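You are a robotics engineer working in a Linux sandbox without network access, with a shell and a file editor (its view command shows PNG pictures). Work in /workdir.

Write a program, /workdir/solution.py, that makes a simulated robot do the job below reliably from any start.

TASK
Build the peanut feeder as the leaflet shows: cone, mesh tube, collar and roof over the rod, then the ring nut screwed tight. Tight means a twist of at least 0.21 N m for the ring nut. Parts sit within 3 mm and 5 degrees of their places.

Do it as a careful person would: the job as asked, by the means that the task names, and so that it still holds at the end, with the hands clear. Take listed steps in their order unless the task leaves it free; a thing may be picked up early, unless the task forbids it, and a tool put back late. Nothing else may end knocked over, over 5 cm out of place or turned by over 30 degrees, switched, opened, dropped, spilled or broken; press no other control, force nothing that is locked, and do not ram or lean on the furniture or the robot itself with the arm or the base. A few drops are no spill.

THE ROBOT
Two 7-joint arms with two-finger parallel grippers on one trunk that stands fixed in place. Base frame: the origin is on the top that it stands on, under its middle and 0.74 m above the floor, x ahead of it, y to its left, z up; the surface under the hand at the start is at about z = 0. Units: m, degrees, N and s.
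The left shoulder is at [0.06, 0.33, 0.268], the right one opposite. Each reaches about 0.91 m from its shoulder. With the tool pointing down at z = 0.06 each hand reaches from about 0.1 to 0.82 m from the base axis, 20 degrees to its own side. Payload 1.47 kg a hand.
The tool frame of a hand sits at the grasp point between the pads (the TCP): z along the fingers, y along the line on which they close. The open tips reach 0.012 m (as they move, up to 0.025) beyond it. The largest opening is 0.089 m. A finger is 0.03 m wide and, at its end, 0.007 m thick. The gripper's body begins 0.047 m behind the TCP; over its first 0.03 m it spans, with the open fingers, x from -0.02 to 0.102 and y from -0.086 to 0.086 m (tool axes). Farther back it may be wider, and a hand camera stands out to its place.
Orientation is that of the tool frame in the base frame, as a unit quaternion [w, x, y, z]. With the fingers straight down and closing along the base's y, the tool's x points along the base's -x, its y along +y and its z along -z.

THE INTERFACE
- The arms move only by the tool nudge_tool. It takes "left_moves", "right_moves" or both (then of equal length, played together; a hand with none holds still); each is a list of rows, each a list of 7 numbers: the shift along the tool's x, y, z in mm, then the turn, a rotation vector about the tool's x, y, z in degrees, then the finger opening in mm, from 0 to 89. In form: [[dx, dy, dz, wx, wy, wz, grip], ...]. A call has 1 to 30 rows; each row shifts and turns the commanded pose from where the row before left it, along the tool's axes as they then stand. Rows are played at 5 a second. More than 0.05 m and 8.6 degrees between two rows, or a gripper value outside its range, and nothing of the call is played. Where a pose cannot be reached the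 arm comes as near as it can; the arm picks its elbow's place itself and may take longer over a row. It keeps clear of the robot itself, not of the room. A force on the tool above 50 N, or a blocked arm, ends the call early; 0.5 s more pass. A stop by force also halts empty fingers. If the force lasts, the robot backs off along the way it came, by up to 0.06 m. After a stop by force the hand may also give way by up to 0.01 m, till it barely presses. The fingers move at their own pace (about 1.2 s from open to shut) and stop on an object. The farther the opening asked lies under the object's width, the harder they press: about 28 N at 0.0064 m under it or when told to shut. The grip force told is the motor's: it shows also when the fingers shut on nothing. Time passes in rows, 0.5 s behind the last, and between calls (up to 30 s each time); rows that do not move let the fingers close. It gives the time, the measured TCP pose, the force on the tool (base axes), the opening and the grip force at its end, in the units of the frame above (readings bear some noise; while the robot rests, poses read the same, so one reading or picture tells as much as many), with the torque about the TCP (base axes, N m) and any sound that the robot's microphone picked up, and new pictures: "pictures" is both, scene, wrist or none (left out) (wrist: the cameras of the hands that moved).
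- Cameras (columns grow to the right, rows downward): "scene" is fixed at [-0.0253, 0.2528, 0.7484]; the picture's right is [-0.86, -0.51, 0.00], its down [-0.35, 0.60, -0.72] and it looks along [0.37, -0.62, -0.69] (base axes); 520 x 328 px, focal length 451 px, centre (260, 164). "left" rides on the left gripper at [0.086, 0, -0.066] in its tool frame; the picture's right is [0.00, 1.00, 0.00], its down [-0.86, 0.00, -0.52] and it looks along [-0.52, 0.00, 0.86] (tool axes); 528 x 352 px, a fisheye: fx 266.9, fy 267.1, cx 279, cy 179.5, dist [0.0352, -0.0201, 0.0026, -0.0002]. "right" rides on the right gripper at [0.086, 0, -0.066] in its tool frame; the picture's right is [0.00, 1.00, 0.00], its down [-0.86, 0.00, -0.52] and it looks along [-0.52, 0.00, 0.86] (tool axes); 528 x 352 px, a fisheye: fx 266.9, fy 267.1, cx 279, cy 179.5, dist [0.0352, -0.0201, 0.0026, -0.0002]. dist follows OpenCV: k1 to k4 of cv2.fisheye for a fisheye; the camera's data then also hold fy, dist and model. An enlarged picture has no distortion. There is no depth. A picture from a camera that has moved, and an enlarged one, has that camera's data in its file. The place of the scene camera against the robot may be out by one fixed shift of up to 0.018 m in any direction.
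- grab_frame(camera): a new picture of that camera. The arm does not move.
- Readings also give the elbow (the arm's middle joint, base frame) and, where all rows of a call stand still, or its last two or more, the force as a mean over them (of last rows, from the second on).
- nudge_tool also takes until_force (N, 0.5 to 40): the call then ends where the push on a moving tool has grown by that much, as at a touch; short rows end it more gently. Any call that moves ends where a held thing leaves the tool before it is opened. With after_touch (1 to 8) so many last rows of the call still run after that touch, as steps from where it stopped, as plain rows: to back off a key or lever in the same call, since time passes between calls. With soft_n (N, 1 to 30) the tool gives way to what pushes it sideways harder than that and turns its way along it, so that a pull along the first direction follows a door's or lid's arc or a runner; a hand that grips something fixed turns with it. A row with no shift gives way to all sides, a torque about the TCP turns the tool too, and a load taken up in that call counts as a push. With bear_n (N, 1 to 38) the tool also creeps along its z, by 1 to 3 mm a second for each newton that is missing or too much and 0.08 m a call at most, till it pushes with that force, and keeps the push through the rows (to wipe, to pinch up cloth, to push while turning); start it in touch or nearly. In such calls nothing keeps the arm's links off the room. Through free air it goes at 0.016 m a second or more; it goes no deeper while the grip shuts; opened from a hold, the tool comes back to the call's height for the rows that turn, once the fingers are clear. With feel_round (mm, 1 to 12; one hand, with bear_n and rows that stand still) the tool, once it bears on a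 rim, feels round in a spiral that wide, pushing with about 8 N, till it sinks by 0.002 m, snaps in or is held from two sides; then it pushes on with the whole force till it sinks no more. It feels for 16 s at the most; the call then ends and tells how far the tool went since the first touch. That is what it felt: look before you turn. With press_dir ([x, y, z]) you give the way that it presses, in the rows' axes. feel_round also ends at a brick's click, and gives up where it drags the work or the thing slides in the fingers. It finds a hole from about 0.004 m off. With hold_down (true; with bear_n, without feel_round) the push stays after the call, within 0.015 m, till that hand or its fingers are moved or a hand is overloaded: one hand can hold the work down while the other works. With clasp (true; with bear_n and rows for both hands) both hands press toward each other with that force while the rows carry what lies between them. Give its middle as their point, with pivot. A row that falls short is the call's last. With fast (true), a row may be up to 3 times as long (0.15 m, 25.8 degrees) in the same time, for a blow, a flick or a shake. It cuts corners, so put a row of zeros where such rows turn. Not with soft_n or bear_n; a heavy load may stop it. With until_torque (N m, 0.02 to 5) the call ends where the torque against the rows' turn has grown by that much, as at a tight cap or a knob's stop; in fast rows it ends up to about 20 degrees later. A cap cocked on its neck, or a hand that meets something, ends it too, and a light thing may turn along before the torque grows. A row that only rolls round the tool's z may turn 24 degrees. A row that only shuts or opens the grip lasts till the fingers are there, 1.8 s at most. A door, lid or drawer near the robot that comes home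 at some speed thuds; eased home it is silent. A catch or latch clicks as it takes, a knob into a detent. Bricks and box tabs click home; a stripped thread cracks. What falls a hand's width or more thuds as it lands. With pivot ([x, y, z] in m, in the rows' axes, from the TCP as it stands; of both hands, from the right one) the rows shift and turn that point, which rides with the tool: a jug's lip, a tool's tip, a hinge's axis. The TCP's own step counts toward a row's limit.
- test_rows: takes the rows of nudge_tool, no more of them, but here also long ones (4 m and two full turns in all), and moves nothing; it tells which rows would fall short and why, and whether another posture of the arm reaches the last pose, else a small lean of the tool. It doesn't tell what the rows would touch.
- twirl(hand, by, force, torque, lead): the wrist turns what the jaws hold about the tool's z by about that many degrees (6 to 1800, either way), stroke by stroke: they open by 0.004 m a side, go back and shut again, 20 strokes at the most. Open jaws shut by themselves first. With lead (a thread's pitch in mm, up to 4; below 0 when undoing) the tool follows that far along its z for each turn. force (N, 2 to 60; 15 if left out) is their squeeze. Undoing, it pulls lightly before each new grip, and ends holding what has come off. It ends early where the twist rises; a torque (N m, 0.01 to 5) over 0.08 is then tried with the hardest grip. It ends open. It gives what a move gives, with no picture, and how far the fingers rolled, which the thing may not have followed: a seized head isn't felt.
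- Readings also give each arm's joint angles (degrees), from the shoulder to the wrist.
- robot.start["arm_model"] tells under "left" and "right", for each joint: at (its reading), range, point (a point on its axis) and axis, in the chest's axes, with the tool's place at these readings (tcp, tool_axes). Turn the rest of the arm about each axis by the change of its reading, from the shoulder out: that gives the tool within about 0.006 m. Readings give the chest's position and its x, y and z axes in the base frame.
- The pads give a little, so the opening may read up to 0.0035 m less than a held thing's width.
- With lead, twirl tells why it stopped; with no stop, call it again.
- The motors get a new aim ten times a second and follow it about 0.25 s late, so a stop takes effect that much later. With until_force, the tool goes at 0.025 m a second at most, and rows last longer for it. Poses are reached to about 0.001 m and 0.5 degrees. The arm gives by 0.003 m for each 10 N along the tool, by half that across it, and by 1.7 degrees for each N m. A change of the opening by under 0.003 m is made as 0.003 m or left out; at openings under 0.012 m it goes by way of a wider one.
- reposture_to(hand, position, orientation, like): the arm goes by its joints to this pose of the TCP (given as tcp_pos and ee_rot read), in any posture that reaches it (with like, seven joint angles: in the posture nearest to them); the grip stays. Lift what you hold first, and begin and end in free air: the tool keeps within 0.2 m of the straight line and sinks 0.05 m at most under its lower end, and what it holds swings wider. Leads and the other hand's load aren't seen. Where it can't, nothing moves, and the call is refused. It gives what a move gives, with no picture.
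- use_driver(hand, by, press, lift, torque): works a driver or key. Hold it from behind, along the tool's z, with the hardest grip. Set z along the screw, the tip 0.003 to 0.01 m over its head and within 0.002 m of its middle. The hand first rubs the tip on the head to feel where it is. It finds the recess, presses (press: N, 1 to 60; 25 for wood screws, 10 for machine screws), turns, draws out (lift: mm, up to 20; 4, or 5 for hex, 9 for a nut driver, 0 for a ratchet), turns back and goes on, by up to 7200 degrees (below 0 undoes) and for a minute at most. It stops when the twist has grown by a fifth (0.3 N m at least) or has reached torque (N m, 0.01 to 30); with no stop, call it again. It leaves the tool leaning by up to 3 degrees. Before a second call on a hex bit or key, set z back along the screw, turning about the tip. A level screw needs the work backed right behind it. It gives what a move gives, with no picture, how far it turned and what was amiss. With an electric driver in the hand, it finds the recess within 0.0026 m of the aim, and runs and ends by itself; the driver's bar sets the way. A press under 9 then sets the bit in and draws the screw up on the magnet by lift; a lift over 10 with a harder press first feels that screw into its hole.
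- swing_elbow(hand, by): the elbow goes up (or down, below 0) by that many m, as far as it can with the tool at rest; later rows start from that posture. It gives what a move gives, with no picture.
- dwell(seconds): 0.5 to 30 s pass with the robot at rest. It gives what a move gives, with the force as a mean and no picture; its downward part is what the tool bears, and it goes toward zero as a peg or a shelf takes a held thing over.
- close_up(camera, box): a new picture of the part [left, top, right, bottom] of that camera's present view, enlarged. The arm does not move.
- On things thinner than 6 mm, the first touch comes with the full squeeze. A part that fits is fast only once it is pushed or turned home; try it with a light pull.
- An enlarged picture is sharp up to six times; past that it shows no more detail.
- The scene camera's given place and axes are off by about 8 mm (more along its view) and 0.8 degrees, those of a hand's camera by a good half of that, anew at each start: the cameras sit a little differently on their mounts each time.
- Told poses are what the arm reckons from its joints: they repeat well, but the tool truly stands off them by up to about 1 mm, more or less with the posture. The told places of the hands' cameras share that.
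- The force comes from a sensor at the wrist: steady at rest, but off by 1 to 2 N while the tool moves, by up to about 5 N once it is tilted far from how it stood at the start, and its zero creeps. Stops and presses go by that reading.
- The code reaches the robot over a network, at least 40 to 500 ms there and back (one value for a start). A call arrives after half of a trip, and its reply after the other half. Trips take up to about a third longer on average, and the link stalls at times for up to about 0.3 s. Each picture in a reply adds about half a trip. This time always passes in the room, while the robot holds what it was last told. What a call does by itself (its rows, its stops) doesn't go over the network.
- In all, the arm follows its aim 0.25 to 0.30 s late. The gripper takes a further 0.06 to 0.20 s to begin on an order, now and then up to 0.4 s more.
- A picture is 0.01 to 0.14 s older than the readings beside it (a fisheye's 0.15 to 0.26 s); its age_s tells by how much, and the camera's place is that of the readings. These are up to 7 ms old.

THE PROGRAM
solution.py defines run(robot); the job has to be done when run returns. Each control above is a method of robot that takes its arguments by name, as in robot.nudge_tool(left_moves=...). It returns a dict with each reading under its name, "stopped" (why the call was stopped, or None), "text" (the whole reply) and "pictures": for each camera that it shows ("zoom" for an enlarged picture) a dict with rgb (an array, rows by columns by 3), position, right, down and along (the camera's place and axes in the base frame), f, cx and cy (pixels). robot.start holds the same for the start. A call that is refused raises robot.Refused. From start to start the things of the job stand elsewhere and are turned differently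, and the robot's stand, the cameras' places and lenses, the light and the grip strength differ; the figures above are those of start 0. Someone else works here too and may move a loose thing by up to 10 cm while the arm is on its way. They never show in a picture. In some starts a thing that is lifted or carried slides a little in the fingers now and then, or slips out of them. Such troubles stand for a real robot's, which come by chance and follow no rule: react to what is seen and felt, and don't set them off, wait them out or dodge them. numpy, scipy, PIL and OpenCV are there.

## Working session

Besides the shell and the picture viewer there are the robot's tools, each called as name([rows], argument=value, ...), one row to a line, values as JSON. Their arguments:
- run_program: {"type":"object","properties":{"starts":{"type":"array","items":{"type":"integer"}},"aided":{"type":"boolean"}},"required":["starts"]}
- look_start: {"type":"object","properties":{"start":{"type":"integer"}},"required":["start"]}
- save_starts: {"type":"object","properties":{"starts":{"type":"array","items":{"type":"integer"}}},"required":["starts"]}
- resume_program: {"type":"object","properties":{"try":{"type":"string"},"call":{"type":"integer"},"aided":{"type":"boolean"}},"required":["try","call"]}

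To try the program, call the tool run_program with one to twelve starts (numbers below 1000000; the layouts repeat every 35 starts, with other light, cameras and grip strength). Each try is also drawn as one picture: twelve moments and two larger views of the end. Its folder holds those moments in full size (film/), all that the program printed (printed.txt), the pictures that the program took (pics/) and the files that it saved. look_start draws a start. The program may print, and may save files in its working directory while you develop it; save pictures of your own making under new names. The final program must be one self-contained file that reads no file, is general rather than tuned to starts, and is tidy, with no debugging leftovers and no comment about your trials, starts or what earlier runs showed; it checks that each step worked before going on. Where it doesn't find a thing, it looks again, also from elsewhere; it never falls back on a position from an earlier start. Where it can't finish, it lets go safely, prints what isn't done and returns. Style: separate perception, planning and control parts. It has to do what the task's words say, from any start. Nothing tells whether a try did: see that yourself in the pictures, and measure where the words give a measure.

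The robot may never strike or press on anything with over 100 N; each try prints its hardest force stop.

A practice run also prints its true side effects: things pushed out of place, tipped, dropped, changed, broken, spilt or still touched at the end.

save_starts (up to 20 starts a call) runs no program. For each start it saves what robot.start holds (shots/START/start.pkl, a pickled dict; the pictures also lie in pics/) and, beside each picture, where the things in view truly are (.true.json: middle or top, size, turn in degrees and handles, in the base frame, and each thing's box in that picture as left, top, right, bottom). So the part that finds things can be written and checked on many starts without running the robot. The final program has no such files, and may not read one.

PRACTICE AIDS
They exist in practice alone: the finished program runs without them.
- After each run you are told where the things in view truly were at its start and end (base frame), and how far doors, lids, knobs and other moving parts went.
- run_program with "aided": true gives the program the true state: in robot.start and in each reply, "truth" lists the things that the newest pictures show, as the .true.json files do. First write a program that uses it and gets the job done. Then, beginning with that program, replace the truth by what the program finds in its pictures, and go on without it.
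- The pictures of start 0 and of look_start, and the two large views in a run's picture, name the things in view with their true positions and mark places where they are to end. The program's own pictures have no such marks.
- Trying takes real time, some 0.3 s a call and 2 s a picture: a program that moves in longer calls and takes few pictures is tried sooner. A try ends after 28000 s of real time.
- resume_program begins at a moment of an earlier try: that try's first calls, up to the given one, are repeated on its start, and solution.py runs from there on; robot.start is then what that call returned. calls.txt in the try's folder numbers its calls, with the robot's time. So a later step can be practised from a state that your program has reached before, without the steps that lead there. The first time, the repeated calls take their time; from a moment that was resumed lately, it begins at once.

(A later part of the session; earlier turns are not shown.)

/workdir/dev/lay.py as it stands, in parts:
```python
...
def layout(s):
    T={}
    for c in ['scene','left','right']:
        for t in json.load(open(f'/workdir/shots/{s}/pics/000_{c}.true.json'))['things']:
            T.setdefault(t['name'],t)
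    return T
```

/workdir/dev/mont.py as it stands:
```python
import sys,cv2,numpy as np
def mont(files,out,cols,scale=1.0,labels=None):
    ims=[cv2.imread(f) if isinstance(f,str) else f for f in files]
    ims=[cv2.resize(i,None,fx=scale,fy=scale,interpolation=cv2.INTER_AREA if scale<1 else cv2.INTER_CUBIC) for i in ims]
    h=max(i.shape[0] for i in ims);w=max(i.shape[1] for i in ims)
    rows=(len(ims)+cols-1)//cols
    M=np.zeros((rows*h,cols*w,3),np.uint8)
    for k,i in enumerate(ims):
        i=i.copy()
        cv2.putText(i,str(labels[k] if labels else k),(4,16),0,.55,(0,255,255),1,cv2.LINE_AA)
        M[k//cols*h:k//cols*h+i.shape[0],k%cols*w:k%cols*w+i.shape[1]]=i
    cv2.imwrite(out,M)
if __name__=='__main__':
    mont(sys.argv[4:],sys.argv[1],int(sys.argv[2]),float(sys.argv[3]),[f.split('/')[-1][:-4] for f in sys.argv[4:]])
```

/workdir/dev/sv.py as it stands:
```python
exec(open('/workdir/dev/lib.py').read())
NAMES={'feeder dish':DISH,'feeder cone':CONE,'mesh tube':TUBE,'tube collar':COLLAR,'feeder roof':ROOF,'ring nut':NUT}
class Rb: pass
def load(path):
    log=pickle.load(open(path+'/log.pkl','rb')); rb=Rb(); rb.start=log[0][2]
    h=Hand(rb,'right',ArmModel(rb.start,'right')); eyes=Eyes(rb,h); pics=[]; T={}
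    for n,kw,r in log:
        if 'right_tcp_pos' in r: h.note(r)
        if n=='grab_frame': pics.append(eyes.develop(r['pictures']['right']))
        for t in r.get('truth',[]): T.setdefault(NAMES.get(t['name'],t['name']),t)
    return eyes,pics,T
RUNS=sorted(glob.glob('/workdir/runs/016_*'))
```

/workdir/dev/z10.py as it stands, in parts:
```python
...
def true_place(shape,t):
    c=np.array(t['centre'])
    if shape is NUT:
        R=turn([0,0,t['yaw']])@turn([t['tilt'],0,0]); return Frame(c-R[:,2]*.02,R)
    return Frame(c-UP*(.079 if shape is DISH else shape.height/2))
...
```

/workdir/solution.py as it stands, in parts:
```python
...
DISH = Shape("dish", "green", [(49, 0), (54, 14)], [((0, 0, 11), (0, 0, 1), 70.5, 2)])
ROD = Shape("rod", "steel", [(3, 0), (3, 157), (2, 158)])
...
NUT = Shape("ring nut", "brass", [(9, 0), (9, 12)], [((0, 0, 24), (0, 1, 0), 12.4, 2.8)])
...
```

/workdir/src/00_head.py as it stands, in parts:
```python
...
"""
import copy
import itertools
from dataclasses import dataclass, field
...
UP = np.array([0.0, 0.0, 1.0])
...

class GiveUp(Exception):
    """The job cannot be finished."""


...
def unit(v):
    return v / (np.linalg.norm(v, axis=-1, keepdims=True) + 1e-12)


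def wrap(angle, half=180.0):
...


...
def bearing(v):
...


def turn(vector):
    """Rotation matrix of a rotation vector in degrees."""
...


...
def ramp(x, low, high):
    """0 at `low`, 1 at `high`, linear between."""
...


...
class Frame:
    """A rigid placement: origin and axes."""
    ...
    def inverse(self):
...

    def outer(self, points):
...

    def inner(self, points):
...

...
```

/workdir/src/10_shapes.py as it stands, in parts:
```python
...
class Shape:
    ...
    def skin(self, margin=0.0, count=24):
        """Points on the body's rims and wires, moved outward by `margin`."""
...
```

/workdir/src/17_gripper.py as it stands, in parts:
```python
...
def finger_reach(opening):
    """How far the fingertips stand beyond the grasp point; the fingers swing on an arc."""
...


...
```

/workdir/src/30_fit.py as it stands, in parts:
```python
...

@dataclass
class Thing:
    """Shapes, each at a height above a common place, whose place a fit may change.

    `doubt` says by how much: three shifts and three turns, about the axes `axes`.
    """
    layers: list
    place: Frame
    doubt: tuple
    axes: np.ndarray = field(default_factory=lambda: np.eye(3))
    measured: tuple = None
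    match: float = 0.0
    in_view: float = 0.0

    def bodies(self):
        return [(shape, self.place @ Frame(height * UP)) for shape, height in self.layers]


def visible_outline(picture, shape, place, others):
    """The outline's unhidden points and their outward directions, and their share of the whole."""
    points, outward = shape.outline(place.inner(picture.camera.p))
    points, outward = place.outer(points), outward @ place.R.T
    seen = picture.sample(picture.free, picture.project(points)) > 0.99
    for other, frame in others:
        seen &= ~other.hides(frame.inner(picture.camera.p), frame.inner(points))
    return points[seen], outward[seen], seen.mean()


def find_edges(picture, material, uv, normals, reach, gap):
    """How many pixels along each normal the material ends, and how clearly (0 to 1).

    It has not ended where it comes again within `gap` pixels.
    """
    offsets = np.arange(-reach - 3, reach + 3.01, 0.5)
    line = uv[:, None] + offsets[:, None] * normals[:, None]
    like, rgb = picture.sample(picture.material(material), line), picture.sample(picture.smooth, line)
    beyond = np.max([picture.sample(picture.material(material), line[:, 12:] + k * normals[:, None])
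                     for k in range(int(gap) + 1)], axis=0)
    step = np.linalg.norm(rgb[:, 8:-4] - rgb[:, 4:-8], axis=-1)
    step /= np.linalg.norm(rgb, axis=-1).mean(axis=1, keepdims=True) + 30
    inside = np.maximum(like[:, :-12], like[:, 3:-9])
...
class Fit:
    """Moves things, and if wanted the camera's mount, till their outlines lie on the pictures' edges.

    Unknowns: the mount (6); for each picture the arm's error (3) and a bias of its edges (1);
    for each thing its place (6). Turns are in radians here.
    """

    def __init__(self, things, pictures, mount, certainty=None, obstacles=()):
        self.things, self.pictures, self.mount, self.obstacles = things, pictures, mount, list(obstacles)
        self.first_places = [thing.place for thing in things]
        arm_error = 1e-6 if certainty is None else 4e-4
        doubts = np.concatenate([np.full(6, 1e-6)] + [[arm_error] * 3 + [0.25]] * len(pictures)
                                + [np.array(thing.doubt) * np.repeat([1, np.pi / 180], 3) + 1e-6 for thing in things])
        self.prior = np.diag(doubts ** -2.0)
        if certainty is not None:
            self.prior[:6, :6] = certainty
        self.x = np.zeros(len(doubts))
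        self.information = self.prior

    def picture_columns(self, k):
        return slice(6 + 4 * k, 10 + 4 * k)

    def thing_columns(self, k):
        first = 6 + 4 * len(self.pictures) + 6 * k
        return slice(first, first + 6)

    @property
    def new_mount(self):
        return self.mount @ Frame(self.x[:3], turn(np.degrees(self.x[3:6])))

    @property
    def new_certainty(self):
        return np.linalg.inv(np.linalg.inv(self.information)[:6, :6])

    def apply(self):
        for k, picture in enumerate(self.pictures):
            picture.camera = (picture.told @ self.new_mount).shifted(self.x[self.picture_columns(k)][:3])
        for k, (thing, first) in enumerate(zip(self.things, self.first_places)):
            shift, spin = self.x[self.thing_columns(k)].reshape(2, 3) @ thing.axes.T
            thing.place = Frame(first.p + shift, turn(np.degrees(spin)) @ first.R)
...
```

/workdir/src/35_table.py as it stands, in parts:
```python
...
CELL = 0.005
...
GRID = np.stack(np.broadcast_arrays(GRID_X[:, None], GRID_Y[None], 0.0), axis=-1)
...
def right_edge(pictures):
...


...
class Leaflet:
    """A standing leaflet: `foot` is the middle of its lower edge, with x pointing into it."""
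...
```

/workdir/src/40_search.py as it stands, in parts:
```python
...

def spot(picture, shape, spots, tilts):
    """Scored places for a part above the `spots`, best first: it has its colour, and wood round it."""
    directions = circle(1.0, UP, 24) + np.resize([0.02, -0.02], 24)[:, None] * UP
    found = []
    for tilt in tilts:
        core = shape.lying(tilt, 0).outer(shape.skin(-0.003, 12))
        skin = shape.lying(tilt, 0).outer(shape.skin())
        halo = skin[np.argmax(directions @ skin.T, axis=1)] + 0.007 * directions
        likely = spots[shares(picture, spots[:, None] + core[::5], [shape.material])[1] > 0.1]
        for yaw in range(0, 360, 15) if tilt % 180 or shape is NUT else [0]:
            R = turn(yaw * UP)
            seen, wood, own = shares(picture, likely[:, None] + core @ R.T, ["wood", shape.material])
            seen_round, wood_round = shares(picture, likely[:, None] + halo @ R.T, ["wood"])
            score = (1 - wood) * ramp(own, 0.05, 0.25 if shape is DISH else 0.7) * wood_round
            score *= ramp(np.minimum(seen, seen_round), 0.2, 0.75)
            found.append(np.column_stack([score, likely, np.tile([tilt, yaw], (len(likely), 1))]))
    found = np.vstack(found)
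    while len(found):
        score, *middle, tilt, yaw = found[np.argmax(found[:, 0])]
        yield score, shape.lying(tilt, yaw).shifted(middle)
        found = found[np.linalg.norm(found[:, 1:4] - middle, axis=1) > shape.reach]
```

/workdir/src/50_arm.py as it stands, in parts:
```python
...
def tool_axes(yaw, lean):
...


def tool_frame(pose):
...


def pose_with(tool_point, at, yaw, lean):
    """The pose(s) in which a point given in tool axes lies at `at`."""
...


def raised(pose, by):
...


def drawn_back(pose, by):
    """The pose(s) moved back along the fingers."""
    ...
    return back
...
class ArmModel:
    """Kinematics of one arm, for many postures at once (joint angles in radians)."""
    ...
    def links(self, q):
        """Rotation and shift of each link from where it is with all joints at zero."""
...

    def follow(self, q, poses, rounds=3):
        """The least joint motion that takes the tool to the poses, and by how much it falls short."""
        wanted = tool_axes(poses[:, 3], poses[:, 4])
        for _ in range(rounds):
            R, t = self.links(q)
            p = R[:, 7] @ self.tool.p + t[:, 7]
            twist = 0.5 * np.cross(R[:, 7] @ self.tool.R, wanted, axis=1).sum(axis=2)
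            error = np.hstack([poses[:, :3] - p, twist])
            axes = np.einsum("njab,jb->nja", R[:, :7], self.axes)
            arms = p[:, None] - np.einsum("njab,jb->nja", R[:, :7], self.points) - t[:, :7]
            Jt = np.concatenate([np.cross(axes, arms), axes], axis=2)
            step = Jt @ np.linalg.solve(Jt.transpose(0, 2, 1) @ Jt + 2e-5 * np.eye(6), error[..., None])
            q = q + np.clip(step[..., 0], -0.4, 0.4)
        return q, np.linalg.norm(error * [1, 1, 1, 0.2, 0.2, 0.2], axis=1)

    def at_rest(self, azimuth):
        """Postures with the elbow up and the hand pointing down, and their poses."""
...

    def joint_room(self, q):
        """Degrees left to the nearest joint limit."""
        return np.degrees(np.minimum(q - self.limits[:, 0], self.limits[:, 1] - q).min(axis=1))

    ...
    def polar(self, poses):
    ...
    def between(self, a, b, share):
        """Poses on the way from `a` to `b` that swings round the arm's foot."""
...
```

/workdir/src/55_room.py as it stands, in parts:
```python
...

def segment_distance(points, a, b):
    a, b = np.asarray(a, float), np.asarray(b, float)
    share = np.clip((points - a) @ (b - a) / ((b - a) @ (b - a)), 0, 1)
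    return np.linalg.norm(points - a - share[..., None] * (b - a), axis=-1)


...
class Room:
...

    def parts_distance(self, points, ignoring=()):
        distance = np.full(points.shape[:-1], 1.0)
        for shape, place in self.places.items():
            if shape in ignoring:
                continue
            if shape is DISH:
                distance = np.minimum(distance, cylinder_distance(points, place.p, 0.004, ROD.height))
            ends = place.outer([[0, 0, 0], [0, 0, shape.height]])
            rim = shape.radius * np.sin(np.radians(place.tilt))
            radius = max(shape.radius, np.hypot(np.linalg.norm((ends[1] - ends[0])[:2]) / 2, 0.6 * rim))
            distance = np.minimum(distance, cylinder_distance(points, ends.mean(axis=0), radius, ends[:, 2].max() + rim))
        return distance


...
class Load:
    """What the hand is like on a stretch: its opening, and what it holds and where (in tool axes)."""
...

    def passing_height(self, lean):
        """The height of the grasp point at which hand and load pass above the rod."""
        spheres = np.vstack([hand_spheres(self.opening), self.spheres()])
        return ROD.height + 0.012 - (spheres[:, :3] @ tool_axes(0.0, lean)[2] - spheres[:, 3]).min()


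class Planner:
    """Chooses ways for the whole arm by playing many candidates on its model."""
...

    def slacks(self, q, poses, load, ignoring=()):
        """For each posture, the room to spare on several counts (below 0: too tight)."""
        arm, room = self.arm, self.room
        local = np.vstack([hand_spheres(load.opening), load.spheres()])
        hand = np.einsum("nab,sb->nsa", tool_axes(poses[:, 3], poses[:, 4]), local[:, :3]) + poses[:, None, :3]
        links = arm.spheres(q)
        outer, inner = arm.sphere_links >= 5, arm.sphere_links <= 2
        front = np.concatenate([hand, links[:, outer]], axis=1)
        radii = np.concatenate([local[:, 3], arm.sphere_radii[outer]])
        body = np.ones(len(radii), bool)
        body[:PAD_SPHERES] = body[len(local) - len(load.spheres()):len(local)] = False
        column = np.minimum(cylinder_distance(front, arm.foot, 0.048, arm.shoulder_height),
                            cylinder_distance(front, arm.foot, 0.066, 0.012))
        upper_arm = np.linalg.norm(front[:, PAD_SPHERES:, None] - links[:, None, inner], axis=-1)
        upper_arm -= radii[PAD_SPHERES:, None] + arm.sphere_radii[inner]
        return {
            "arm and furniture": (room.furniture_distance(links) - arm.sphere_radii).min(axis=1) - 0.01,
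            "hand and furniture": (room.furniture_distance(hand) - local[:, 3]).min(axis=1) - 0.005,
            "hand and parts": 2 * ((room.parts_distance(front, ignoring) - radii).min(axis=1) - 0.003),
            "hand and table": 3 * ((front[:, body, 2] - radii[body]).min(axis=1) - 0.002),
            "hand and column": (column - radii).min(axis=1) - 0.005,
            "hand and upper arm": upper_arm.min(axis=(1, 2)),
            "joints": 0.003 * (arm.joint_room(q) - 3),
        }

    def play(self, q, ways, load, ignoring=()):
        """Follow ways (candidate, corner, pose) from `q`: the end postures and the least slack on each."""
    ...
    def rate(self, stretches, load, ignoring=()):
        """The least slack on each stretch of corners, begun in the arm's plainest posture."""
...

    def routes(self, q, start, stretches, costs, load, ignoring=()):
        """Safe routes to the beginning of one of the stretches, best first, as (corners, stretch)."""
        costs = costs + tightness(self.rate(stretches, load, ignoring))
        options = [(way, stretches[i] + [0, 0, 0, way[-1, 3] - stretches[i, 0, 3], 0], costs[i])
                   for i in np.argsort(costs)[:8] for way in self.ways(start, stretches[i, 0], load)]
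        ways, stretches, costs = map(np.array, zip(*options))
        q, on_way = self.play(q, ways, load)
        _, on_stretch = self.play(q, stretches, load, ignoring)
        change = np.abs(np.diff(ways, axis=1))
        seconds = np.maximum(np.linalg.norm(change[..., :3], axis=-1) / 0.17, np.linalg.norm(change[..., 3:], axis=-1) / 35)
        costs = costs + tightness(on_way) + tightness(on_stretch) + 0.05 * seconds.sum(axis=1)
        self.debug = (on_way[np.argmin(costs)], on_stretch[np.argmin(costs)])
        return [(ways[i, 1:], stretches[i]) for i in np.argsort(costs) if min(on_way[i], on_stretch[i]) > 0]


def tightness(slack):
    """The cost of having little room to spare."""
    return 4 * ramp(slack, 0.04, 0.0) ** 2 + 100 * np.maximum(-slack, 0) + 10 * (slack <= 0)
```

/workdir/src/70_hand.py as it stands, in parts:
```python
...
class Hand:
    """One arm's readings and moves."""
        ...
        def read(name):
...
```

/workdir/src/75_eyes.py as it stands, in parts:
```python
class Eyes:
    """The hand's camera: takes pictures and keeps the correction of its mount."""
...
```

```bash
cd /workdir && python3 - <<'EOF'
p='src/55_room.py'; s=open(p).read()
old=s[s.index("@dataclass\nclass Room"):s.index("@dataclass\nclass Load")]
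s=s.replace(old,'''@dataclass
class Room:
    """What is known of the surroundings.

    `places` holds the dish and the loose parts; `stack` lists what rides on the dish, with heights.
    """
    right_wall: float
    front_wall: float
    leaflets: list = field(default_factory=list)
    bare: np.ndarray = None
    places: dict = field(default_factory=dict)
    stack: list = field(default_factory=lambda: [(DISH, 0.0), (ROD, 0.0)])

    def layers(self, shape):
        return self.stack if shape is DISH else [(shape, 0.0)]

    def bodies(self, without=None):
        return [(layer, place @ Frame(height * UP)) for shape, place in self.places.items() if shape is not without
                for layer, height in self.layers(shape)]

    def furniture_distance(self, points):
        x, y = points[..., 0], points[..., 1]
        door_frame = 0.04 * ramp(x, 0.0, -0.06)
        camera_pole = segment_distance(points, (-0.01, 0, 0), (-0.2, 0, 0.7)) - 0.06
        left_arm = segment_distance(points, (0.0, 0.36, 0.4), LEFT_PARKED[:3] + 0.1 * UP) - 0.14
        return np.min([y - self.right_wall - door_frame, self.front_wall - x, camera_pole, left_arm]
                      + [leaflet.distance(points) for leaflet in self.leaflets], axis=0)

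    def parts_distance(self, points, shapes):
        """Distance to the nearest of these things, up to 0.08."""
        distance = np.full(points.shape[:-1], 0.08)
        for shape in set(shapes) & set(self.places):
            for layer, height in self.layers(shape):
                local = self.places[shape].inner(points) - height * UP
                near = np.linalg.norm(local - layer.middle, axis=-1) < layer.reach + 0.08
                distance[near] = np.minimum(distance[near], layer.distance(local[near]))
        return distance

    def spots_for(self, shape):
        """Points of the table where a part may be, given the furniture and the other parts."""
        spots = GRID[(GRID[..., 0] > -0.03) & (GRID[..., 1] < 0.25)]
        spots = spots[(spots[:, 0] < self.front_wall) & (spots[:, 1] > self.right_wall)]
        for other, place in self.places.items():
            if other is not shape:
                gap = np.linalg.norm((spots - place.outer(other.middle))[:, :2], axis=1)
                spots = spots[gap > 0.8 * max(other.radius, shape.radius)]
        return spots

    def clearings(self, foot):
        """Points of bare table within easy reach of an arm, the roomiest first."""
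        space = cv2.distanceTransform(self.bare.astype(np.uint8), cv2.DIST_L2, 3)[::6, ::6].ravel() * CELL
        spots = GRID[::6, ::6].reshape(-1, 3)
        space = np.min([space, self.parts_distance(spots + 0.01 * UP, self.places),
                        self.furniture_distance(spots) - 0.06], axis=0)
        space -= 0.5 * np.maximum(np.abs(np.linalg.norm(spots - foot, axis=1) - 0.31) - 0.05, 0)
        return spots[np.argsort(-space)[:4]]


''')
s=s.replace('''    def slacks(self, q, poses, load, ignoring=()):
        """For each posture, the room to spare on several counts (below 0: too tight)."""''','''    def slacks(self, q, poses, load, touching=()):
        """For each posture, the room to spare on several counts (below 0: too tight).

        The pads and the load may meet the things in `touching`.
        """''')
s=s.replace('''            "hand and parts": 2 * ((room.parts_distance(front, ignoring) - radii).min(axis=1) - 0.003),
''','''            "hand and parts": 2 * ((room.parts_distance(front, set(room.places) - set(touching)) - radii).min(axis=1) - 0.003),
            "hand and its work": 8 * (room.parts_distance(front[:, body], touching) - radii[body]).min(axis=1),
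''').replace("ignoring","touching")
s=s.replace('''    def passing_height(self, lean):''','''    @property
    def upright_lean(self):
        """The hand's lean at which the held part stands upright."""
        return np.degrees(np.arctan2(-self.seat.R[0, 2], -self.seat.R[2, 2]))

    def passing_height(self, lean):''')
old=s[s.index("    def routes("):s.index("def tightness")]
s=s.replace(old,'''    def route(self, q, start, stretches, costs, load, touching=()):
        """The best safe way to the beginning of one of the stretches: its corners and the stretch's number."""
        options = [(way, stretches[i] + [0, 0, 0, way[-1, 3] - stretches[i, 0, 3], 0], i)
                   for i in np.argsort(costs)[:8] for way in self.ways(start, stretches[i, 0], load)]
        ways, stretches, numbers = map(np.array, zip(*options))
        q, on_way = self.play(q, ways, load)
        _, on_stretch = self.play(q, stretches, load, touching)
        change = np.abs(np.diff(ways, axis=1))
        seconds = np.maximum(np.linalg.norm(change[..., :3], axis=-1) / 0.17, np.linalg.norm(change[..., 3:], axis=-1) / 35)
        costs = costs[numbers] + tightness(on_way) + 0.5 * tightness(on_stretch) + 0.05 * seconds.sum(axis=1)
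        best = np.argmin(costs)
        if costs[best] > BLOCKED:
            raise NoWay("no safe way for the arm")
        return ways[best, 1:], numbers[best]


''')
s=s.replace("    return 4 * ramp(slack, 0.04, 0.0) ** 2 + 100 * np.maximum(-slack, 0) + 10 * (slack <= 0)","    return 4 * ramp(slack, 0.04, 0.0) ** 2 + (slack <= 0) * (3 - slack) * BLOCKED")
s=s.replace('''def segment_distance(points, a, b):''','''LEFT_PARKED = np.array([0.35, 0.33, 0.36, 200.0, 0.0])
BLOCKED = 100.0


def segment_distance(points, a, b):''')
open(p,'w').write(s)
p='src/00_head.py'; s=open(p).read()
s=s.replace('''class GiveUp(Exception):
    """The job cannot be finished."""''','''class NoWay(Trouble):
    """The arm has no safe way to any of the poses asked."""


class GiveUp(Exception):
    """The job cannot be finished."""''').replace("import copy\n","")
open(p,'w').write(s)
p='src/30_fit.py'; s=open(p).read()
s=s.replace("certainty=None, obstacles=()","certainty, obstacles=()").replace('''        arm_error = 1e-6 if certainty is None else 4e-4
        doubts = np.concatenate([np.full(6, 1e-6)] + [[arm_error] * 3 + [0.25]] * len(pictures)''','''        doubts = np.concatenate([np.ones(6)] + [[4e-4] * 3 + [0.25]] * len(pictures)''').replace('''        if certainty is not None:
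            self.prior[:6, :6] = certainty''','''        self.prior[:6, :6] = certainty''').replace("Moves things, and if wanted the camera's mount, till","Moves things and the camera's mount till")
open(p,'w').write(s)
p='src/40_search.py'; s=open(p).read()
s=s.replace('''def spot(picture, shape, spots, tilts):
    """Scored places for a part above the `spots`, best first: it has its colour, and wood round it."""
''','''def spot(picture, layers, spots, tilts):
    """Scored places for a thing above the `spots`, best first: it has its colour, and wood round it."""
    shape = layers[0][0]
    inside = np.vstack([layer.skin(-0.003, 12) + height * UP for layer, height in layers if layer is not ROD])
''').replace("outer(shape.skin(-0.003, 12))","outer(inside)")
open(p,'w').write(s)
EOF
cat > src/60_grips.py <<'EOF'


# ----------------------------------------------------------------------------------------------
# Planning: how to take a part and bring it to the rod
# ----------------------------------------------------------------------------------------------

YAWS = np.arange(-180.0, 180.0, 15.0)
PAD_HALF_WIDTH = 0.015


@dataclass
class Grip:
    """A way to take a part: the hand's yaw against the part's x axis, and its lean.

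    An `endwise` grip takes the lying nut by its two ends; it only serves to move it elsewhere.
    """
    part: Part
    twist: float
    lean: float
    endwise: bool = False

    @property
    def width(self):
        return self.part.height if self.endwise else self.part.width

    @property
    def opening(self):
        return self.width + (0.013 if self.part is NUT else 0.02)

    def pose(self, place):
        """Where the shut fingers hold the part, their low corners just clear of what is under them."""
        part, sine, cosine = self.part, abs(np.sin(np.radians(self.lean))), np.cos(np.radians(self.lean))
        contact = place.outer(part.hold * UP)
        if self.endwise:
            contact = place.outer(part.middle) * [1, 1, 0] + 0.003 * UP
        if place.tilt < 45 and part is not NUT:
            insets = np.linspace(PAD_HALF_WIDTH, 0.003, 13)
            corners = np.column_stack([insets * cosine, np.full(13, part.width / 2 + 0.001), part.hold - insets * sine])
            depth, inset = 0.0, insets[np.argmax(part.distance(corners) > 0.0009)]
        else:
            overlap = min(contact[2] - 0.0005, 0.014)
            depth = 0.68 * overlap
            inset = min(PAD_HALF_WIDTH, (overlap - depth * cosine) / (sine + 1e-6))
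        on_pad = [np.sign(self.lean) * (PAD_HALF_WIDTH - inset), 0, finger_reach(self.width) - depth]
        return pose_with(on_pad, contact, bearing(place.R[:, 0]) + self.twist, self.lean)

    def load(self, place):
        return Load(self.opening, self.part, tool_frame(self.pose(place)).inverse() @ place)


def possible_grips(part, place):
    """Families of grips; in each the part sits alike in the hand."""
    if place.tilt < 45 and part is not NUT:
        return [[Grip(part, twist, lean) for twist in YAWS] for lean in (-30, -15, 0, 10, 20, 28, 35, 42, 50)]
    families = [[Grip(part, twist, lean)] for twist in (-90, 90) for lean in (-45, -35, -25, -15, -8, 0, 8, 15, 25, 35, 45)]
    if part is NUT and place.tilt > 45:
        families += [[Grip(part, twist, lean, True)] for twist in (0, 180) for lean in (-45, -30, -15, 0, 15, 30, 45)]
    return families


def approaches(poses, load):
    """Stretches that come from above everything, along the fingers, to the poses."""
    back = [(load.passing_height(pose[4]) - pose[2]) / np.cos(np.radians(pose[4])) for pose in poses]
    return np.stack([drawn_back(poses, np.maximum(back, 0.06)), poses], axis=1)


def descents(load, at, yaws, lean):
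    """Stretches that bring the held part's foot straight down to a point."""
    poses = pose_with(load.seat.p, at, yaws, lean)
    return np.stack([raised(poses, np.maximum(load.passing_height(lean) - poses[:, 2], 0.025)), poses], axis=1)


def threadings(planner, load):
    """Stretches that bring the held part upright down the rod to its seat, and their costs."""
    seat = planner.room.places[DISH].outer(load.shape.seat * UP)
    stretches = descents(load, seat, YAWS, load.upright_lean)
    opened = Load(load.shape.width + RELEASE, load.shape, load.seat)
    return stretches, tightness(planner.rate(stretches, opened, [DISH]))


def grip_choices(planner, part):
    """Grips on a part with their approaches and costs; those that do not reach the rod cost `DETOUR` more."""
    place, choices = planner.room.places[part], []
    for family in possible_grips(part, place):
        load = family[0].load(place)
        stretches = approaches(np.array([grip.pose(place) for grip in family]), Load(load.opening))
        costs = tightness(planner.rate(stretches, Load(load.opening), [part]))
        onward = DETOUR
        if costs.min() < BLOCKED and not family[0].endwise:
            onward = min(threadings(planner, load)[1].min(), DETOUR)
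        if place.tilt < 45:
            costs += abs(family[0].lean - part.lean) / 12
        else:
            costs += abs(abs(family[0].lean) - part.lean) / 10 + 2 * (load.upright_lean > 0) + 2 * family[0].endwise
        choices += zip(family, stretches, costs + onward)
    grips, stretches, costs = zip(*choices)
    return grips, np.array(stretches), np.array(costs)


RELEASE = 0.016
DETOUR = 12.0
EOF
cat > dev/t_plan.py <<'EOF'
__name__='x'; exec(open('/workdir/dev/z10.py').read()); from lay import layout
def true_room(s):
    T=layout(s); st=pickle.load(open(f'/workdir/shots/{s}/start.pkl','rb')); rb=Rb(); rb.start=st
    A=ArmModel(st,'right'); h=Hand(rb,'right',A); room=Room(right_edge([Eyes(rb,h).first]),.7)
    for n,t in T.items():
        if n in NAMES: room.places[NAMES[n]]=true_place(NAMES[n],t)
        elif 'leaflet' in n:
            R=turn([0,0,t['yaw']+90]); room.leaflets.append(Leaflet(Frame(np.array(t['centre'])*[1,1,0]-R[:,0]*.0965,R)))
    room.front_wall=max(l.foot.p[0] for l in room.leaflets)+.205
    return A,h,room
def one(s):
    A,h,room=true_room(s); pl=Planner(A,room); o='%2d r%.2f'%(s,np.linalg.norm(room.places[DISH].p-A.foot))
    for part in PARTS:
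        g,S,c=grip_choices(pl,part); i=c.argmin(); load=g[i].load(room.places[part]); r=np.linalg.norm((room.places[part].p-A.foot)[:2])
        room.places.pop(part); t=threadings(pl,load)[1].min()
        o+=' | %s %.2f L%d%s %.1f/%.1f'%(part.name[:2],r,g[i].lean,'e' if g[i].endwise else ('(%d)'%load.upright_lean if part is NUT else ''),c[i],t); room.stack.append((part,part.seat))
    P=pose_with([0,0,.0245],room.places[DISH].outer(.166*UP),YAWS,0.); S=np.stack([P,P-[0,0,0,180,0]],1)
    return o+' | scr %.1f'%tightness(pl.rate(S,Load(.04),[DISH])).min()
if len(sys.argv)>1 and sys.argv[1]=='all':
    import multiprocessing as mp; t=time.time()
    for o in mp.Pool(2).map(one,[int(a) for a in sys.argv[2:]] or range(35)): print(o)
    print(time.time()-t)
EOF
sed -i "s/^__name__='x'; exec(open('\/workdir\/dev\/z10.py').read()); from lay/exec(open('\/workdir\/dev\/z10.py').read().split('if __name__')[0]); from lay/" dev/t_plan.py
OMP_NUM_THREADS=1 OPENBLAS_NUM_THREADS=1 python3 dev/t_plan.py all
```

```text
multiprocessing.pool.RemoteTraceback: 
"""
Traceback (most recent call last):
  File "/workdir/dev/t_plan.py", line 12, in one
    A,h,room=true_room(s); pl=Planner(A,room); o='%2d r%.2f'%(s,np.linalg.norm(room.places[DISH].p-A.foot))
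             ~~~~~~~~~^^^
  File "/workdir/dev/t_plan.py", line 9, in true_room
    room.front_wall=max(l.foot.p[0] for l in room.leaflets)+.205
                    ~~~^^^^^^^^^^^^^^^^^^^^^^^^^^^^^^^^^^^^
ValueError: max() iterable argument is empty
"""

The above exception was the direct cause of the following exception:

Traceback (most recent call last):
  File "/workdir/dev/t_plan.py", line 21, in <module>
    for o in mp.Pool(2).map(one,[int(a) for a in sys.argv[2:]] or range(35)): print(o)
             ~~~~~~~~~~~~~~^^^^^^^^^^^^^^^^^^^^^^^^^^^^^^^^^^^^^^^^^^^^^^^^^
ValueError: max() iterable argument is empty
```

```bash
cd /workdir && sed -i 's/room.front_wall=max(l.foot.p\[0\] for l in room.leaflets)+.205/room.front_wall=max([l.foot.p[0] for l in room.leaflets],default=.5)+.205/' dev/t_plan.py && OMP_NUM_THREADS=1 OPENBLAS_NUM_THREADS=1 python3 dev/t_plan.py all
```

```text
 0 r0.23 | co 0.28 L35 0.0/0.0 | me 0.38 L20 0.0/0.0 | co 0.25 L10 0.0/0.0 | ro 0.36 L10 0.4/0.0 | ri 0.30 L15(-89) 0.0/0.0 | scr 0.0
 1 r0.24 | co 0.34 L35 0.0/0.0 | me 0.20 L20 0.0/0.0 | co 0.10 L35 4.5/0.0 | ro 0.45 L0 0.4/0.0 | ri 0.39 L15(-89) 0.0/0.0 | scr 0.0
 2 r0.35 | co 0.27 L35 0.0/0.0 | me 0.32 L20 0.0/0.0 | co 0.16 L28 1.5/0.0 | ro 0.46 L0 0.4/0.0 | ri 0.32 L8(-96) 1.3/0.0 | scr 0.0
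 3 r0.19 | co 0.33 L35 0.0/0.0 | me 0.32 L20 0.0/0.0 | co 0.38 L10 1.2/0.0 | ro 0.37 L10 0.4/0.0 | ri 0.29 L15(119) 15.5/308.6 | scr 3.0
 4 r0.30 | co 0.38 L35 0.0/0.0 | me 0.28 L20 0.0/0.0 | co 0.18 L20 1.2/0.0 | ro 0.32 L0 0.4/0.0 | ri 0.38 L15(-89) 0.1/0.0 | scr 0.0
 5 r0.35 | co 0.25 L35 0.0/0.0 | me 0.37 L20 0.0/0.0 | co 0.46 L10 0.0/0.0 | ro 0.15 L28 2.1/0.0 | ri 0.42 L15(-89) 1.1/0.0 | scr 0.0
 6 r0.27 | co 0.40 L35 0.0/0.0 | me 0.24 L20 0.0/0.0 | co 0.19 L28 1.5/0.0 | ro 0.33 L0 0.4/0.0 | ri 0.26 L-8(-112) 5.3/0.7 | scr 0.0
 7 r0.24 | co 0.28 L35 0.0/0.0 | me 0.44 L20 0.0/0.0 | co 0.18 L20 1.2/0.0 | ro 0.39 L10 0.4/0.0 | ri 0.16 L-35(-139) 15.3/307.5 | scr 0.0
 8 r0.32 | co 0.26 L35 0.0/0.0 | me 0.33 L20 0.0/0.0 | co 0.23 L10 0.2/0.0 | ro 0.39 L0 0.4/0.0 | ri 0.53 L-45(-149) 18.3/307.1 | scr 0.0
 9 r0.30 | co 0.46 L35 0.0/0.0 | me 0.43 L20 0.0/0.0 | co 0.12 L35 2.3/0.0 | ro 0.29 L10 0.4/0.0 | ri 0.42 L-8(-112) 3.9/0.0 | scr 0.9
10 r0.35 | co 0.25 L35 0.0/0.0 | me 0.45 L20 0.0/0.0 | co 0.18 L20 1.2/0.0 | ro 0.33 L0 0.4/0.0 | ri 0.23 L-8(96) 3.2/0.0 | scr 0.0
11 r0.36 | co 0.39 L35 0.0/0.0 | me 0.31 L20 0.0/0.0 | co 0.22 L10 0.6/0.0 | ro 0.36 L10 0.9/0.0 | ri 0.20 L-15(-119) 14.3/304.9 | scr 0.0
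12 r0.29 | co 0.66 L35 3.5/0.0 | me 0.37 L20 0.0/0.0 | co 0.20 L20 0.9/0.0 | ro 0.32 L0 0.4/0.0 | ri 0.18 L25(129) 15.8/307.6 | scr 1.1
13 r0.33 | co 0.22 L35 0.0/0.0 | me 0.32 L20 0.0/0.0 | co 0.14 L35 2.1/0.0 | ro 0.20 L20 1.3/0.0 | ri 0.33 L15(-89) 1.8/0.0 | scr 0.0
14 r0.43 | co 0.38 L35 0.0/0.0 | me 0.20 L20 0.0/0.0 | co 0.28 L10 0.2/0.2 | ro 0.15 L28 3.7/1.6 | ri 0.35 L15(-89) 0.0/0.0 | scr 305.5
15 r0.19 | co 0.38 L35 0.0/0.0 | me 0.28 L20 0.0/0.0 | co 0.50 L10 0.1/0.1 | ro 0.33 L10 0.4/0.0 | ri 0.21 L15(-89) 0.0/0.0 | scr 0.2
16 r0.30 | co 0.16 L35 0.0/0.0 | me 0.43 L20 0.0/0.0 | co 0.14 L35 2.1/0.0 | ro 0.48 L0 0.4/0.0 | ri 0.30 L15(-89) 0.0/0.0 | scr 0.0
17 r0.16 | co 0.15 L35 0.0/0.0 | me 0.37 L20 0.0/0.0 | co 0.30 L10 0.7/0.7 | ro 0.44 L10 0.6/0.2 | ri 0.36 L15(-89) 0.6/0.4 | scr 1.0
18 r0.35 | co 0.16 L35 0.0/0.0 | me 0.27 L20 0.0/0.0 | co 0.28 L10 0.0/0.0 | ro 0.43 L0 0.4/0.0 | ri 0.31 L15(-89) 0.0/0.0 | scr 0.0
19 r0.37 | co 0.36 L35 0.0/0.0 | me 0.22 L20 0.0/0.0 | co 0.12 L35 2.3/0.0 | ro 0.31 L0 0.4/0.0 | ri 0.13 L35(-69) 5.3/0.0 | scr 0.0
20 r0.35 | co 0.20 L35 0.0/0.0 | me 0.33 L20 0.0/0.0 | co 0.46 L10 0.0/0.0 | ro 0.18 L20 1.5/0.0 | ri 0.49 L15(-89) 0.0/0.0 | scr 0.0
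21 r0.18 | co 0.34 L35 0.0/0.0 | me 0.39 L28 0.7/0.0 | co 0.26 L10 1.2/1.2 | ro 0.39 L10 1.2/0.8 | ri 0.39 L15(-89) 0.0/0.0 | scr 307.0
22 r0.16 | co 0.37 L-30 9.8/1.9 | me 0.36 L50 2.5/0.0 | co 0.42 L42 3.9/1.2 | ro 0.33 L-30 3.8/0.9 | ri 0.13 L45e 20.7/307.3 | scr 308.0
23 r0.17 | co 0.50 L35 0.0/0.0 | me 0.39 L20 0.0/0.0 | co 0.17 L35 2.5/0.0 | ro 0.39 L10 0.5/0.1 | ri 0.27 L-8(-112) 2.6/0.7 | scr 0.5
24 r0.30 | co 0.45 L35 0.6/0.0 | me 0.37 L20 0.0/0.0 | co 0.28 L20 1.2/0.0 | ro 0.23 L10 0.9/0.0 | ri 0.31 L15(-89) 0.0/0.0 | scr 0.7
25 r0.33 | co 0.48 L35 0.0/0.0 | me 0.46 L20 0.0/0.0 | co 0.19 L20 0.9/0.0 | ro 0.21 L20 1.3/0.0 | ri 0.40 L15(-89) 0.0/0.0 | scr 0.0
26 r0.22 | co 0.32 L35 0.0/0.0 | me 0.44 L20 0.0/0.0 | co 0.18 L20 1.2/0.0 | ro 0.40 L10 0.4/0.0 | ri 0.47 L15(-89) 0.6/0.0 | scr 0.0
27 r0.30 | co 0.09 L35 1.2/0.0 | me 0.23 L20 0.0/0.0 | co 0.17 L28 1.5/0.0 | ro 0.22 L10 1.0/0.0 | ri 0.53 L0(104) 4.4/0.0 | scr 0.0
28 r0.35 | co 0.19 L35 0.0/0.0 | me 0.34 L20 0.0/0.0 | co 0.39 L10 0.0/0.0 | ro 0.41 L0 0.4/0.0 | ri 0.29 L15(-89) 0.0/0.0 | scr 0.0
29 r0.44 | co 0.37 L35 0.0/0.0 | me 0.55 L20 0.0/0.0 | co 0.27 L10 0.0/0.0 | ro 0.28 L10 0.4/0.0 | ri 0.15 L30e 15.8/307.0 | scr 0.0
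30 r0.26 | co 0.20 L35 0.0/0.0 | me 0.32 L20 0.0/0.0 | co 0.14 L28 2.1/0.0 | ro 0.34 L0 0.4/0.0 | ri 0.23 L-8(-112) 2.7/0.1 | scr 0.0
31 r0.33 | co 0.13 L35 0.0/0.0 | me 0.32 L20 0.0/0.0 | co 0.28 L10 0.0/0.0 | ro 0.49 L0 0.4/0.0 | ri 0.20 L15(-89) 0.3/0.0 | scr 0.0
32 r0.37 | co 0.42 L35 0.0/0.0 | me 0.20 L20 0.0/0.0 | co 0.39 L10 0.0/0.0 | ro 0.19 L20 1.3/0.0 | ri 0.49 L15(-89) 0.0/0.0 | scr 0.0
33 r0.35 | co 0.30 L35 0.0/0.0 | me 0.40 L20 0.0/0.0 | co 0.15 L28 1.7/0.0 | ro 0.35 L0 0.4/0.0 | ri 0.20 L8(-96) 3.6/0.0 | scr 0.0
34 r0.18 | co 0.28 L35 0.0/0.0 | me 0.17 L20 0.0/0.0 | co 0.36 L10 0.1/0.1 | ro 0.29 L10 0.4/0.0 | ri 0.45 L15e 17.3/334.4 | scr 0.2
71.40756583213806
```

```bash
cd /workdir && cat > dev/t4.py <<'EOF'
exec(open('/workdir/dev/t_plan.py').read())
for s in (14,21,22,3):
    A,h,room=true_room(s); pl=Planner(A,room)
    for p in PARTS: room.places.pop(p); room.stack.append((p,p.seat))
    P=pose_with([0,0,.0245],room.places[DISH].outer(.166*UP),YAWS[::2],0.); pol=A.polar(P); P[:,3]=pol[:,1]+wrap(P[:,3]-pol[:,1])
    q,rest=A.at_rest(pol[:,1])
    for sh in np.linspace(0,1,12)[1:]: q,e=A.follow(q,A.between(rest,P,sh))
    print(s,room.places[DISH].p,room.right_wall,np.degrees(q[0]).round(), 'az',pol[0,1].round())
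    for k,v in pl.slacks(q,P,Load(.04),[DISH]).items():
        if v.min()<.02: print('   ',k,(v*1000).round().astype(int))
EOF
python3 dev/t4.py
```

```text
14 [ 0.423 -0.56   0.   ] -0.63750000000001 [-42.  -5.   9. 129.   1.  56. 147.] az -32.0
    arm and furniture [12 12 12 11 11 11 11 10 10 10  9 12]
    hand and furniture [  7   5 -29 -41 -29   5   7  13  14   9  14  13]
    joints [ 75 147 147 147 147 147 147 147 147 147  61 -14]
21 [ 0.233 -0.273  0.   ] -0.5475000000000119 [  43.  -69.  -20.  167.  -19.   81. -141.] az 18.0
    arm and furniture [-132   95   70   45   22   -1  -22  -43  -63  -82 -100 -116]
    hand and column [25 20 55 66 65 79 70 68 81 66 65 65]
    hand and upper arm [28 20 57 62 69 78 71 70 83 72 70 66]
22 [ 0.188 -0.229  0.   ] -0.49750000000001293 [  61.  -75.  -17.  169.  -17.   85. -123.] az 38.0
    arm and furniture [-176 -184  -50  -74  -96 -116 -135 -152 -169 -182 -181 -177]
    hand and column [33  0 11 54 45 49 60 49 52 58 45 49]
    hand and upper arm [35  2 13 43 46 55 57 51 55 64 51 55]
3 [ 0.183 -0.182  0.   ] -0.6425000000000098 [  70.  -64.  -17.  167.  -15.   77. -114.] az 50.0
    arm and furniture [-14 -19  66  48  32  17   5   5   7   9   0  -7]
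```

```bash
cd /workdir && python3 - <<'EOF'
p='src/50_arm.py'; s=open(p).read()
old=s[s.index("    def follow(self"):s.index("    def joint_room")]
s=s.replace(old,'''    def follow(self, q, poses, rounds=3, elbow=None):
        """The least joint motion that takes the tool to the poses, and by how much it falls short.

        With `elbow`, the elbow is also put that far to the left of the plane of shoulder and wrist.
        """
        wanted = tool_axes(poses[:, 3], poses[:, 4])
        for _ in range(rounds):
            R, t = self.links(q)
            p = R[:, 7] @ self.tool.p + t[:, 7]
            twist = 0.5 * np.cross(R[:, 7] @ self.tool.R, wanted, axis=1).sum(axis=2)
            error = np.hstack([poses[:, :3] - p, twist])
            short = np.linalg.norm(error * [1, 1, 1, 0.2, 0.2, 0.2], axis=1)
            axes = np.einsum("njab,jb->nja", R[:, :7], self.axes)
            joints = np.einsum("njab,jb->nja", R[:, :7], self.points) + t[:, :7]
            Jt = np.concatenate([np.cross(axes, p[:, None] - joints), axes], axis=2)
            if elbow is not None:
                left = unit(np.cross(UP, joints[:, 5] - self.foot))
                slope = np.einsum("nja,na->nj", np.cross(axes, joints[:, 3:4] - joints), left) * (np.arange(7) < 3)
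                Jt = np.concatenate([Jt, slope[..., None]], axis=2)
                error = np.column_stack([error, elbow - self.elbow_offset(q)])
            step = Jt @ np.linalg.solve(Jt.transpose(0, 2, 1) @ Jt + 2e-5 * np.eye(error.shape[1]), error[..., None])
            q = q + np.clip(step[..., 0], -0.4, 0.4)
        return q, short

    def elbow_offset(self, q):
        R, t = self.links(q)
        elbow, wrist = (R[:, j] @ self.points[j] + t[:, j] - self.foot for j in (3, 5))
        return np.sum(elbow * unit(np.cross(UP, wrist)), axis=1)

    def at_rest(self, azimuth):
        """Postures with the elbow up and the hand pointing down, and their poses."""
        q = np.tile(np.radians([0, -10, 0, 120, 0, 70, 0]), (len(azimuth), 1))
        q[:, 0] = np.radians(azimuth)
        R, t = self.links(q)
        return q, np.column_stack([R[:, 7] @ self.tool.p + t[:, 7], azimuth, 0 * azimuth])

''')
open(p,'w').write(s)
EOF
cat > dev/t4.py <<'EOF'
exec(open('/workdir/dev/t_plan.py').read())
for s in (14,21,22):
    A,h,room=true_room(s); pl=Planner(A,room)
    if s==14: print(np.degrees(A.limits).round().tolist(), (A.points-A.foot).round(3).tolist(), A.elbow_offset(h.q[None]))
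    for p in PARTS: room.places.pop(p); room.stack.append((p,p.seat))
    P=pose_with([0,0,.0245],room.places[DISH].outer(.166*UP),YAWS[::2],0.); pol=A.polar(P); P[:,3]=pol[:,1]+wrap(P[:,3]-pol[:,1])
    for el in (-.2,-.1,0,.1,.2):
        q,rest=A.at_rest(pol[:,1])
        for sh in np.linspace(0,1,12)[1:]: q,e=A.follow(q,A.between(rest,P,sh),elbow=el*sh)
        sl=pl.play(q,np.stack([P,P,P-[0,0,0,180,0]],1),Load(.04),[DISH])[1]
        print(s,el,np.degrees(q[6]).round(),(A.elbow_offset(q)[6]).round(3),(sl*1000).round().astype(int))
EOF
python3 dev/t4.py
```

```text
[[-175.0, 175.0], [-116.0, 118.0], [-175.0, 175.0], [-3.0, 181.0], [-175.0, 175.0], [-95.0, 178.0], [-175.0, 175.0]] [[0.0, 0.0, 0.268], [0.0, 0.0, 0.268], [0.0, 0.0, 0.561], [0.052, 0.0, 0.561], [-0.025, -0.0, 0.903], [-0.025, -0.0, 0.903], [-0.101, -0.0, 1.001]] [0.108]
14 -0.2 [ 60. -48. -77. 125. -49.  76.   5.] -0.2 [ -63  -63  -63  -63  -63  -63  -63  -63  -63  -63  -63 -129]
14 -0.1 [ 47. -22. -74. 128. -24.  60. -13.] -0.1 [-75 -33 -43 -41 -39 -34 -37 -39 -34 -37 -29 -74]
14 0 [-32.  -5.  -0. 129.  -0.  56. -32.] -0.0 [-35 -52 -70 -41 -39 -34 -37 -39 -34 -37 -29 -71]
14 0.1 [-112.  -22.   74.  128.   24.   60.  -51.] 0.1 [-48 -51 -57 -41 -39 -34 -37 -39 -34 -37 -29 -49]
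14 0.2 [-125.  -48.   77.  125.   49.   76.  -70.] 0.2 [-61 -73 -34 -41 -39 -34 -37 -39 -34 -37 -53 -51]
21 -0.2 [ 48. -71. -24. 167. -23.  83.  43.] -0.201 [-140 -140 -140 -140 -140 -140 -140 -140 -140 -140 -140 -140]
21 -0.1 [ 32. -67. -12. 168. -11.  78.  29.] -0.101 [-92 -92 -92 -92 -92 -92 -92 -92 -92 -92 -92 -92]
21 0 [ 18. -66.   0. 168.   0.  77.  18.] -0.0 [-35 -35 -35 -35 -35 -35 -35 -35 -35 -35 -35 -35]
21 0.1 [  5. -67.  12. 168.  11.  78.   7.] 0.101 [ -8 -39 -33 -69 -64 -35 -44 -10  -8  -8  -8  -8]
21 0.2 [-11. -71.  24. 167.  23.  83.  -6.] 0.201 [-42 -42 -36 -35 -31 -48 -31 -31 -31 -31 -31 -31]
22 -0.2 [ 65. -76. -20. 169. -20.  87.  61.] -0.202 [-183 -183 -183 -183 -183 -183 -183 -183 -183 -183 -183 -183]
22 -0.1 [ 50. -73. -10. 170.  -9.  83.  49.] -0.103 [-181 -181 -181 -181 -181 -181 -181 -181 -181 -181 -181 -181]
22 0 [ 38. -72.  -0. 170.  -0.  82.  38.] -0.0 [-157 -157 -157 -157 -157 -157 -157 -157 -157 -157 -157 -157]
22 0.1 [ 26. -73.  10. 170.   9.  83.  28.] 0.103 [-110 -110 -110 -110 -110 -110 -110 -110 -110 -110 -110 -110]
22 0.2 [ 12. -76.  20. 169.  20.  87.  16.] 0.202 [-43 -67 -43 -43 -43 -43 -43 -43 -43 -43 -43 -43]
```

```bash
cd /workdir && cat > dev/t4.py <<'EOF'
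exec(open('/workdir/dev/t_plan.py').read())
for s in (14,21,22):
    A,h,room=true_room(s); pl=Planner(A,room)
    for p in PARTS: room.places.pop(p); room.stack.append((p,p.seat))
    P=pose_with([0,0,.0245],room.places[DISH].outer(.166*UP),YAWS,0.); pol=A.polar(P); P[:,3]=pol[:,1]+YAWS
    for el in (0,.1,.2,.25):
        q,rest=A.at_rest(pol[:,1]); P0=P.copy(); P0[:,3]=pol[:,1]
        for sh in np.linspace(0,1,12)[1:]: q,e=A.follow(q,A.between(rest,P0,sh),elbow=el*sh)
        for sh in np.linspace(0,1,14)[1:]: q,e=A.follow(q,A.between(P0,P,sh))
        print(s,el,'elbow',A.elbow_offset(q)[::4].round(2),'q7',np.degrees(q[::4,6]).round())
        for k,v in pl.slacks(q,P,Load(.04),[DISH]).items():
            if v.min()<.005 and (el==0 or 'hand' not in k): print('     ',k[:18].ljust(18),' '.join('%4d'%min(99,x) for x in v*1000))
EOF
python3 dev/t4.py
```

```text
14 0 elbow [ 0.  0.  0.  0. -0. -0.] q7 [ 179.  120.   60.    0.  -60. -120.]
      hand and furniture   13    8    6    7    7  -11  -27  -37  -41  -39  -30  -17    1    8    6    7   11   19   15   10    8    9   13   20
      joints              -22   22   67   99   99   99   99   99   99   99   99   99   99   99   99   99   99   99   99   99   99   99   67   22
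14 0.1 elbow [0.23 0.2  0.16 0.1  0.06 0.04] q7 [ 136.   82.   30.  -19.  -71. -127.]
      joints               99   99   99   99   99   99   99   99   99   99   99   99   99   99   99   99   99   99   99   99   99   90   46    2
14 0.2 elbow [0.24 0.24 0.23 0.2  0.16 0.1 ] q7 [ 130.   73.   17.  -37.  -89. -138.]
      joints               99   99   99   99   99   99   99   99   99   99   99   99   99   99   99   99   99   99   99   99   99   63   25  -14
14 0.25 elbow [0.24 0.24 0.24 0.23 0.2  0.15] q7 [ 128.   70.   13.  -43.  -97. -149.]
      joints               86   91   95   99   99   99   99   99   99   99   99   99   99   99   99   99   99   99   99   99   69   31   -5  -42
21 0 elbow [ 0.28  0.22  0.12 -0.   -0.12 -0.22] q7 [140.  93.  47.  -0. -47. -93.]
      arm and furniture    50   65   81   98   99   99   87   65   44   23    3  -16  -34  -52  -70  -86 -102 -116 -130 -139 -139 -137 -133 -139
      hand and upper arm  -10   11   36   40   42   48   57   66   74   72   71   69   69   71   76   84   77   71   68   71   77   62   40   24
21 0.1 elbow [ 0.3   0.27  0.2   0.1  -0.02 -0.14] q7 [ 129.   82.   35.  -11.  -58. -104.]
      arm and furniture    -7    9   27   45   59   75   92   99   99   95   73   51   30   10   -9  -28  -46  -64  -80  -96 -111 -125 -138 -139
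21 0.2 elbow [ 0.28  0.3   0.27  0.2   0.1  -0.02] q7 [ 118.   70.   22.  -24.  -71. -118.]
      arm and furniture   -55  -47  -35  -21   -6   11   29   46   61   76   93   99   99   93   71   49   28    8  -11  -30  -48  -65  -82  -98
21 0.25 elbow [0.26 0.29 0.29 0.25 0.17 0.06] q7 [ 110.   62.   14.  -33.  -80. -126.]
      arm and furniture   -59  -56  -57  -52  -43  -31  -16    0   17   35   51   66   82   99   99   99   86   63   42   21    1  -17  -36  -54
22 0 elbow [ 0.29  0.24  0.14  0.   -0.14 -0.24] q7 [136.  91.  45.   0. -45. -90.]
      arm and furniture    82   75   50   25    0  -22  -45  -66  -87 -106 -124 -141 -157 -171 -182 -180 -177 -175 -182 -187 -190 -191 -190 -186
      hand and column      -1    4   21   43   52   46   44   46   52   62   55   50   48   50   55   62   52   46   44   46   52   43   21    4
      hand and upper arm  -26   -2   20   20   23   31   39   48   54   53   52   50   50   52   58   66   58   52   50   52   58   46   23    6
22 0.1 elbow [ 0.3   0.28  0.22  0.1  -0.04 -0.18] q7 [ 126.   80.   35.  -10.  -56. -101.]
      arm and furniture    31   49   67   86   70   45   20   -3  -26  -49  -70  -91 -110 -127 -144 -159 -174 -181 -180 -176 -176 -183 -188 -190
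22 0.2 elbow [ 0.27  0.3   0.28  0.2   0.08 -0.07] q7 [ 115.   69.   23.  -23.  -68. -113.]
      arm and furniture   -12   -1   11   27   43   61   80   78   52   27    3  -20  -42  -64  -85 -104 -122 -139 -155 -169 -182 -180 -177 -174
22 0.25 elbow [0.25 0.29 0.29 0.25 0.15 0.02] q7 [ 107.   61.   15.  -31.  -76. -121.]
      arm and furniture   -24  -20  -14   -5    7   22   38   56   75   85   60   35   10  -13  -36  -58  -79  -99 -117 -134 -151 -165 -179 -181
      joints               -2    6   15   24   34   39   37   36   34   33   31   30   29   27   26   26   25   24   24   23   23   23   23   24
```

```bash
cd /workdir && rm -f dev/b.png; python3 dev/mont.py dev/b.png 3 0.9 shots/14/pics/000_scene.png shots/21/pics/000_scene.png shots/22/pics/000_scene.png
```

```text
(no output)
```

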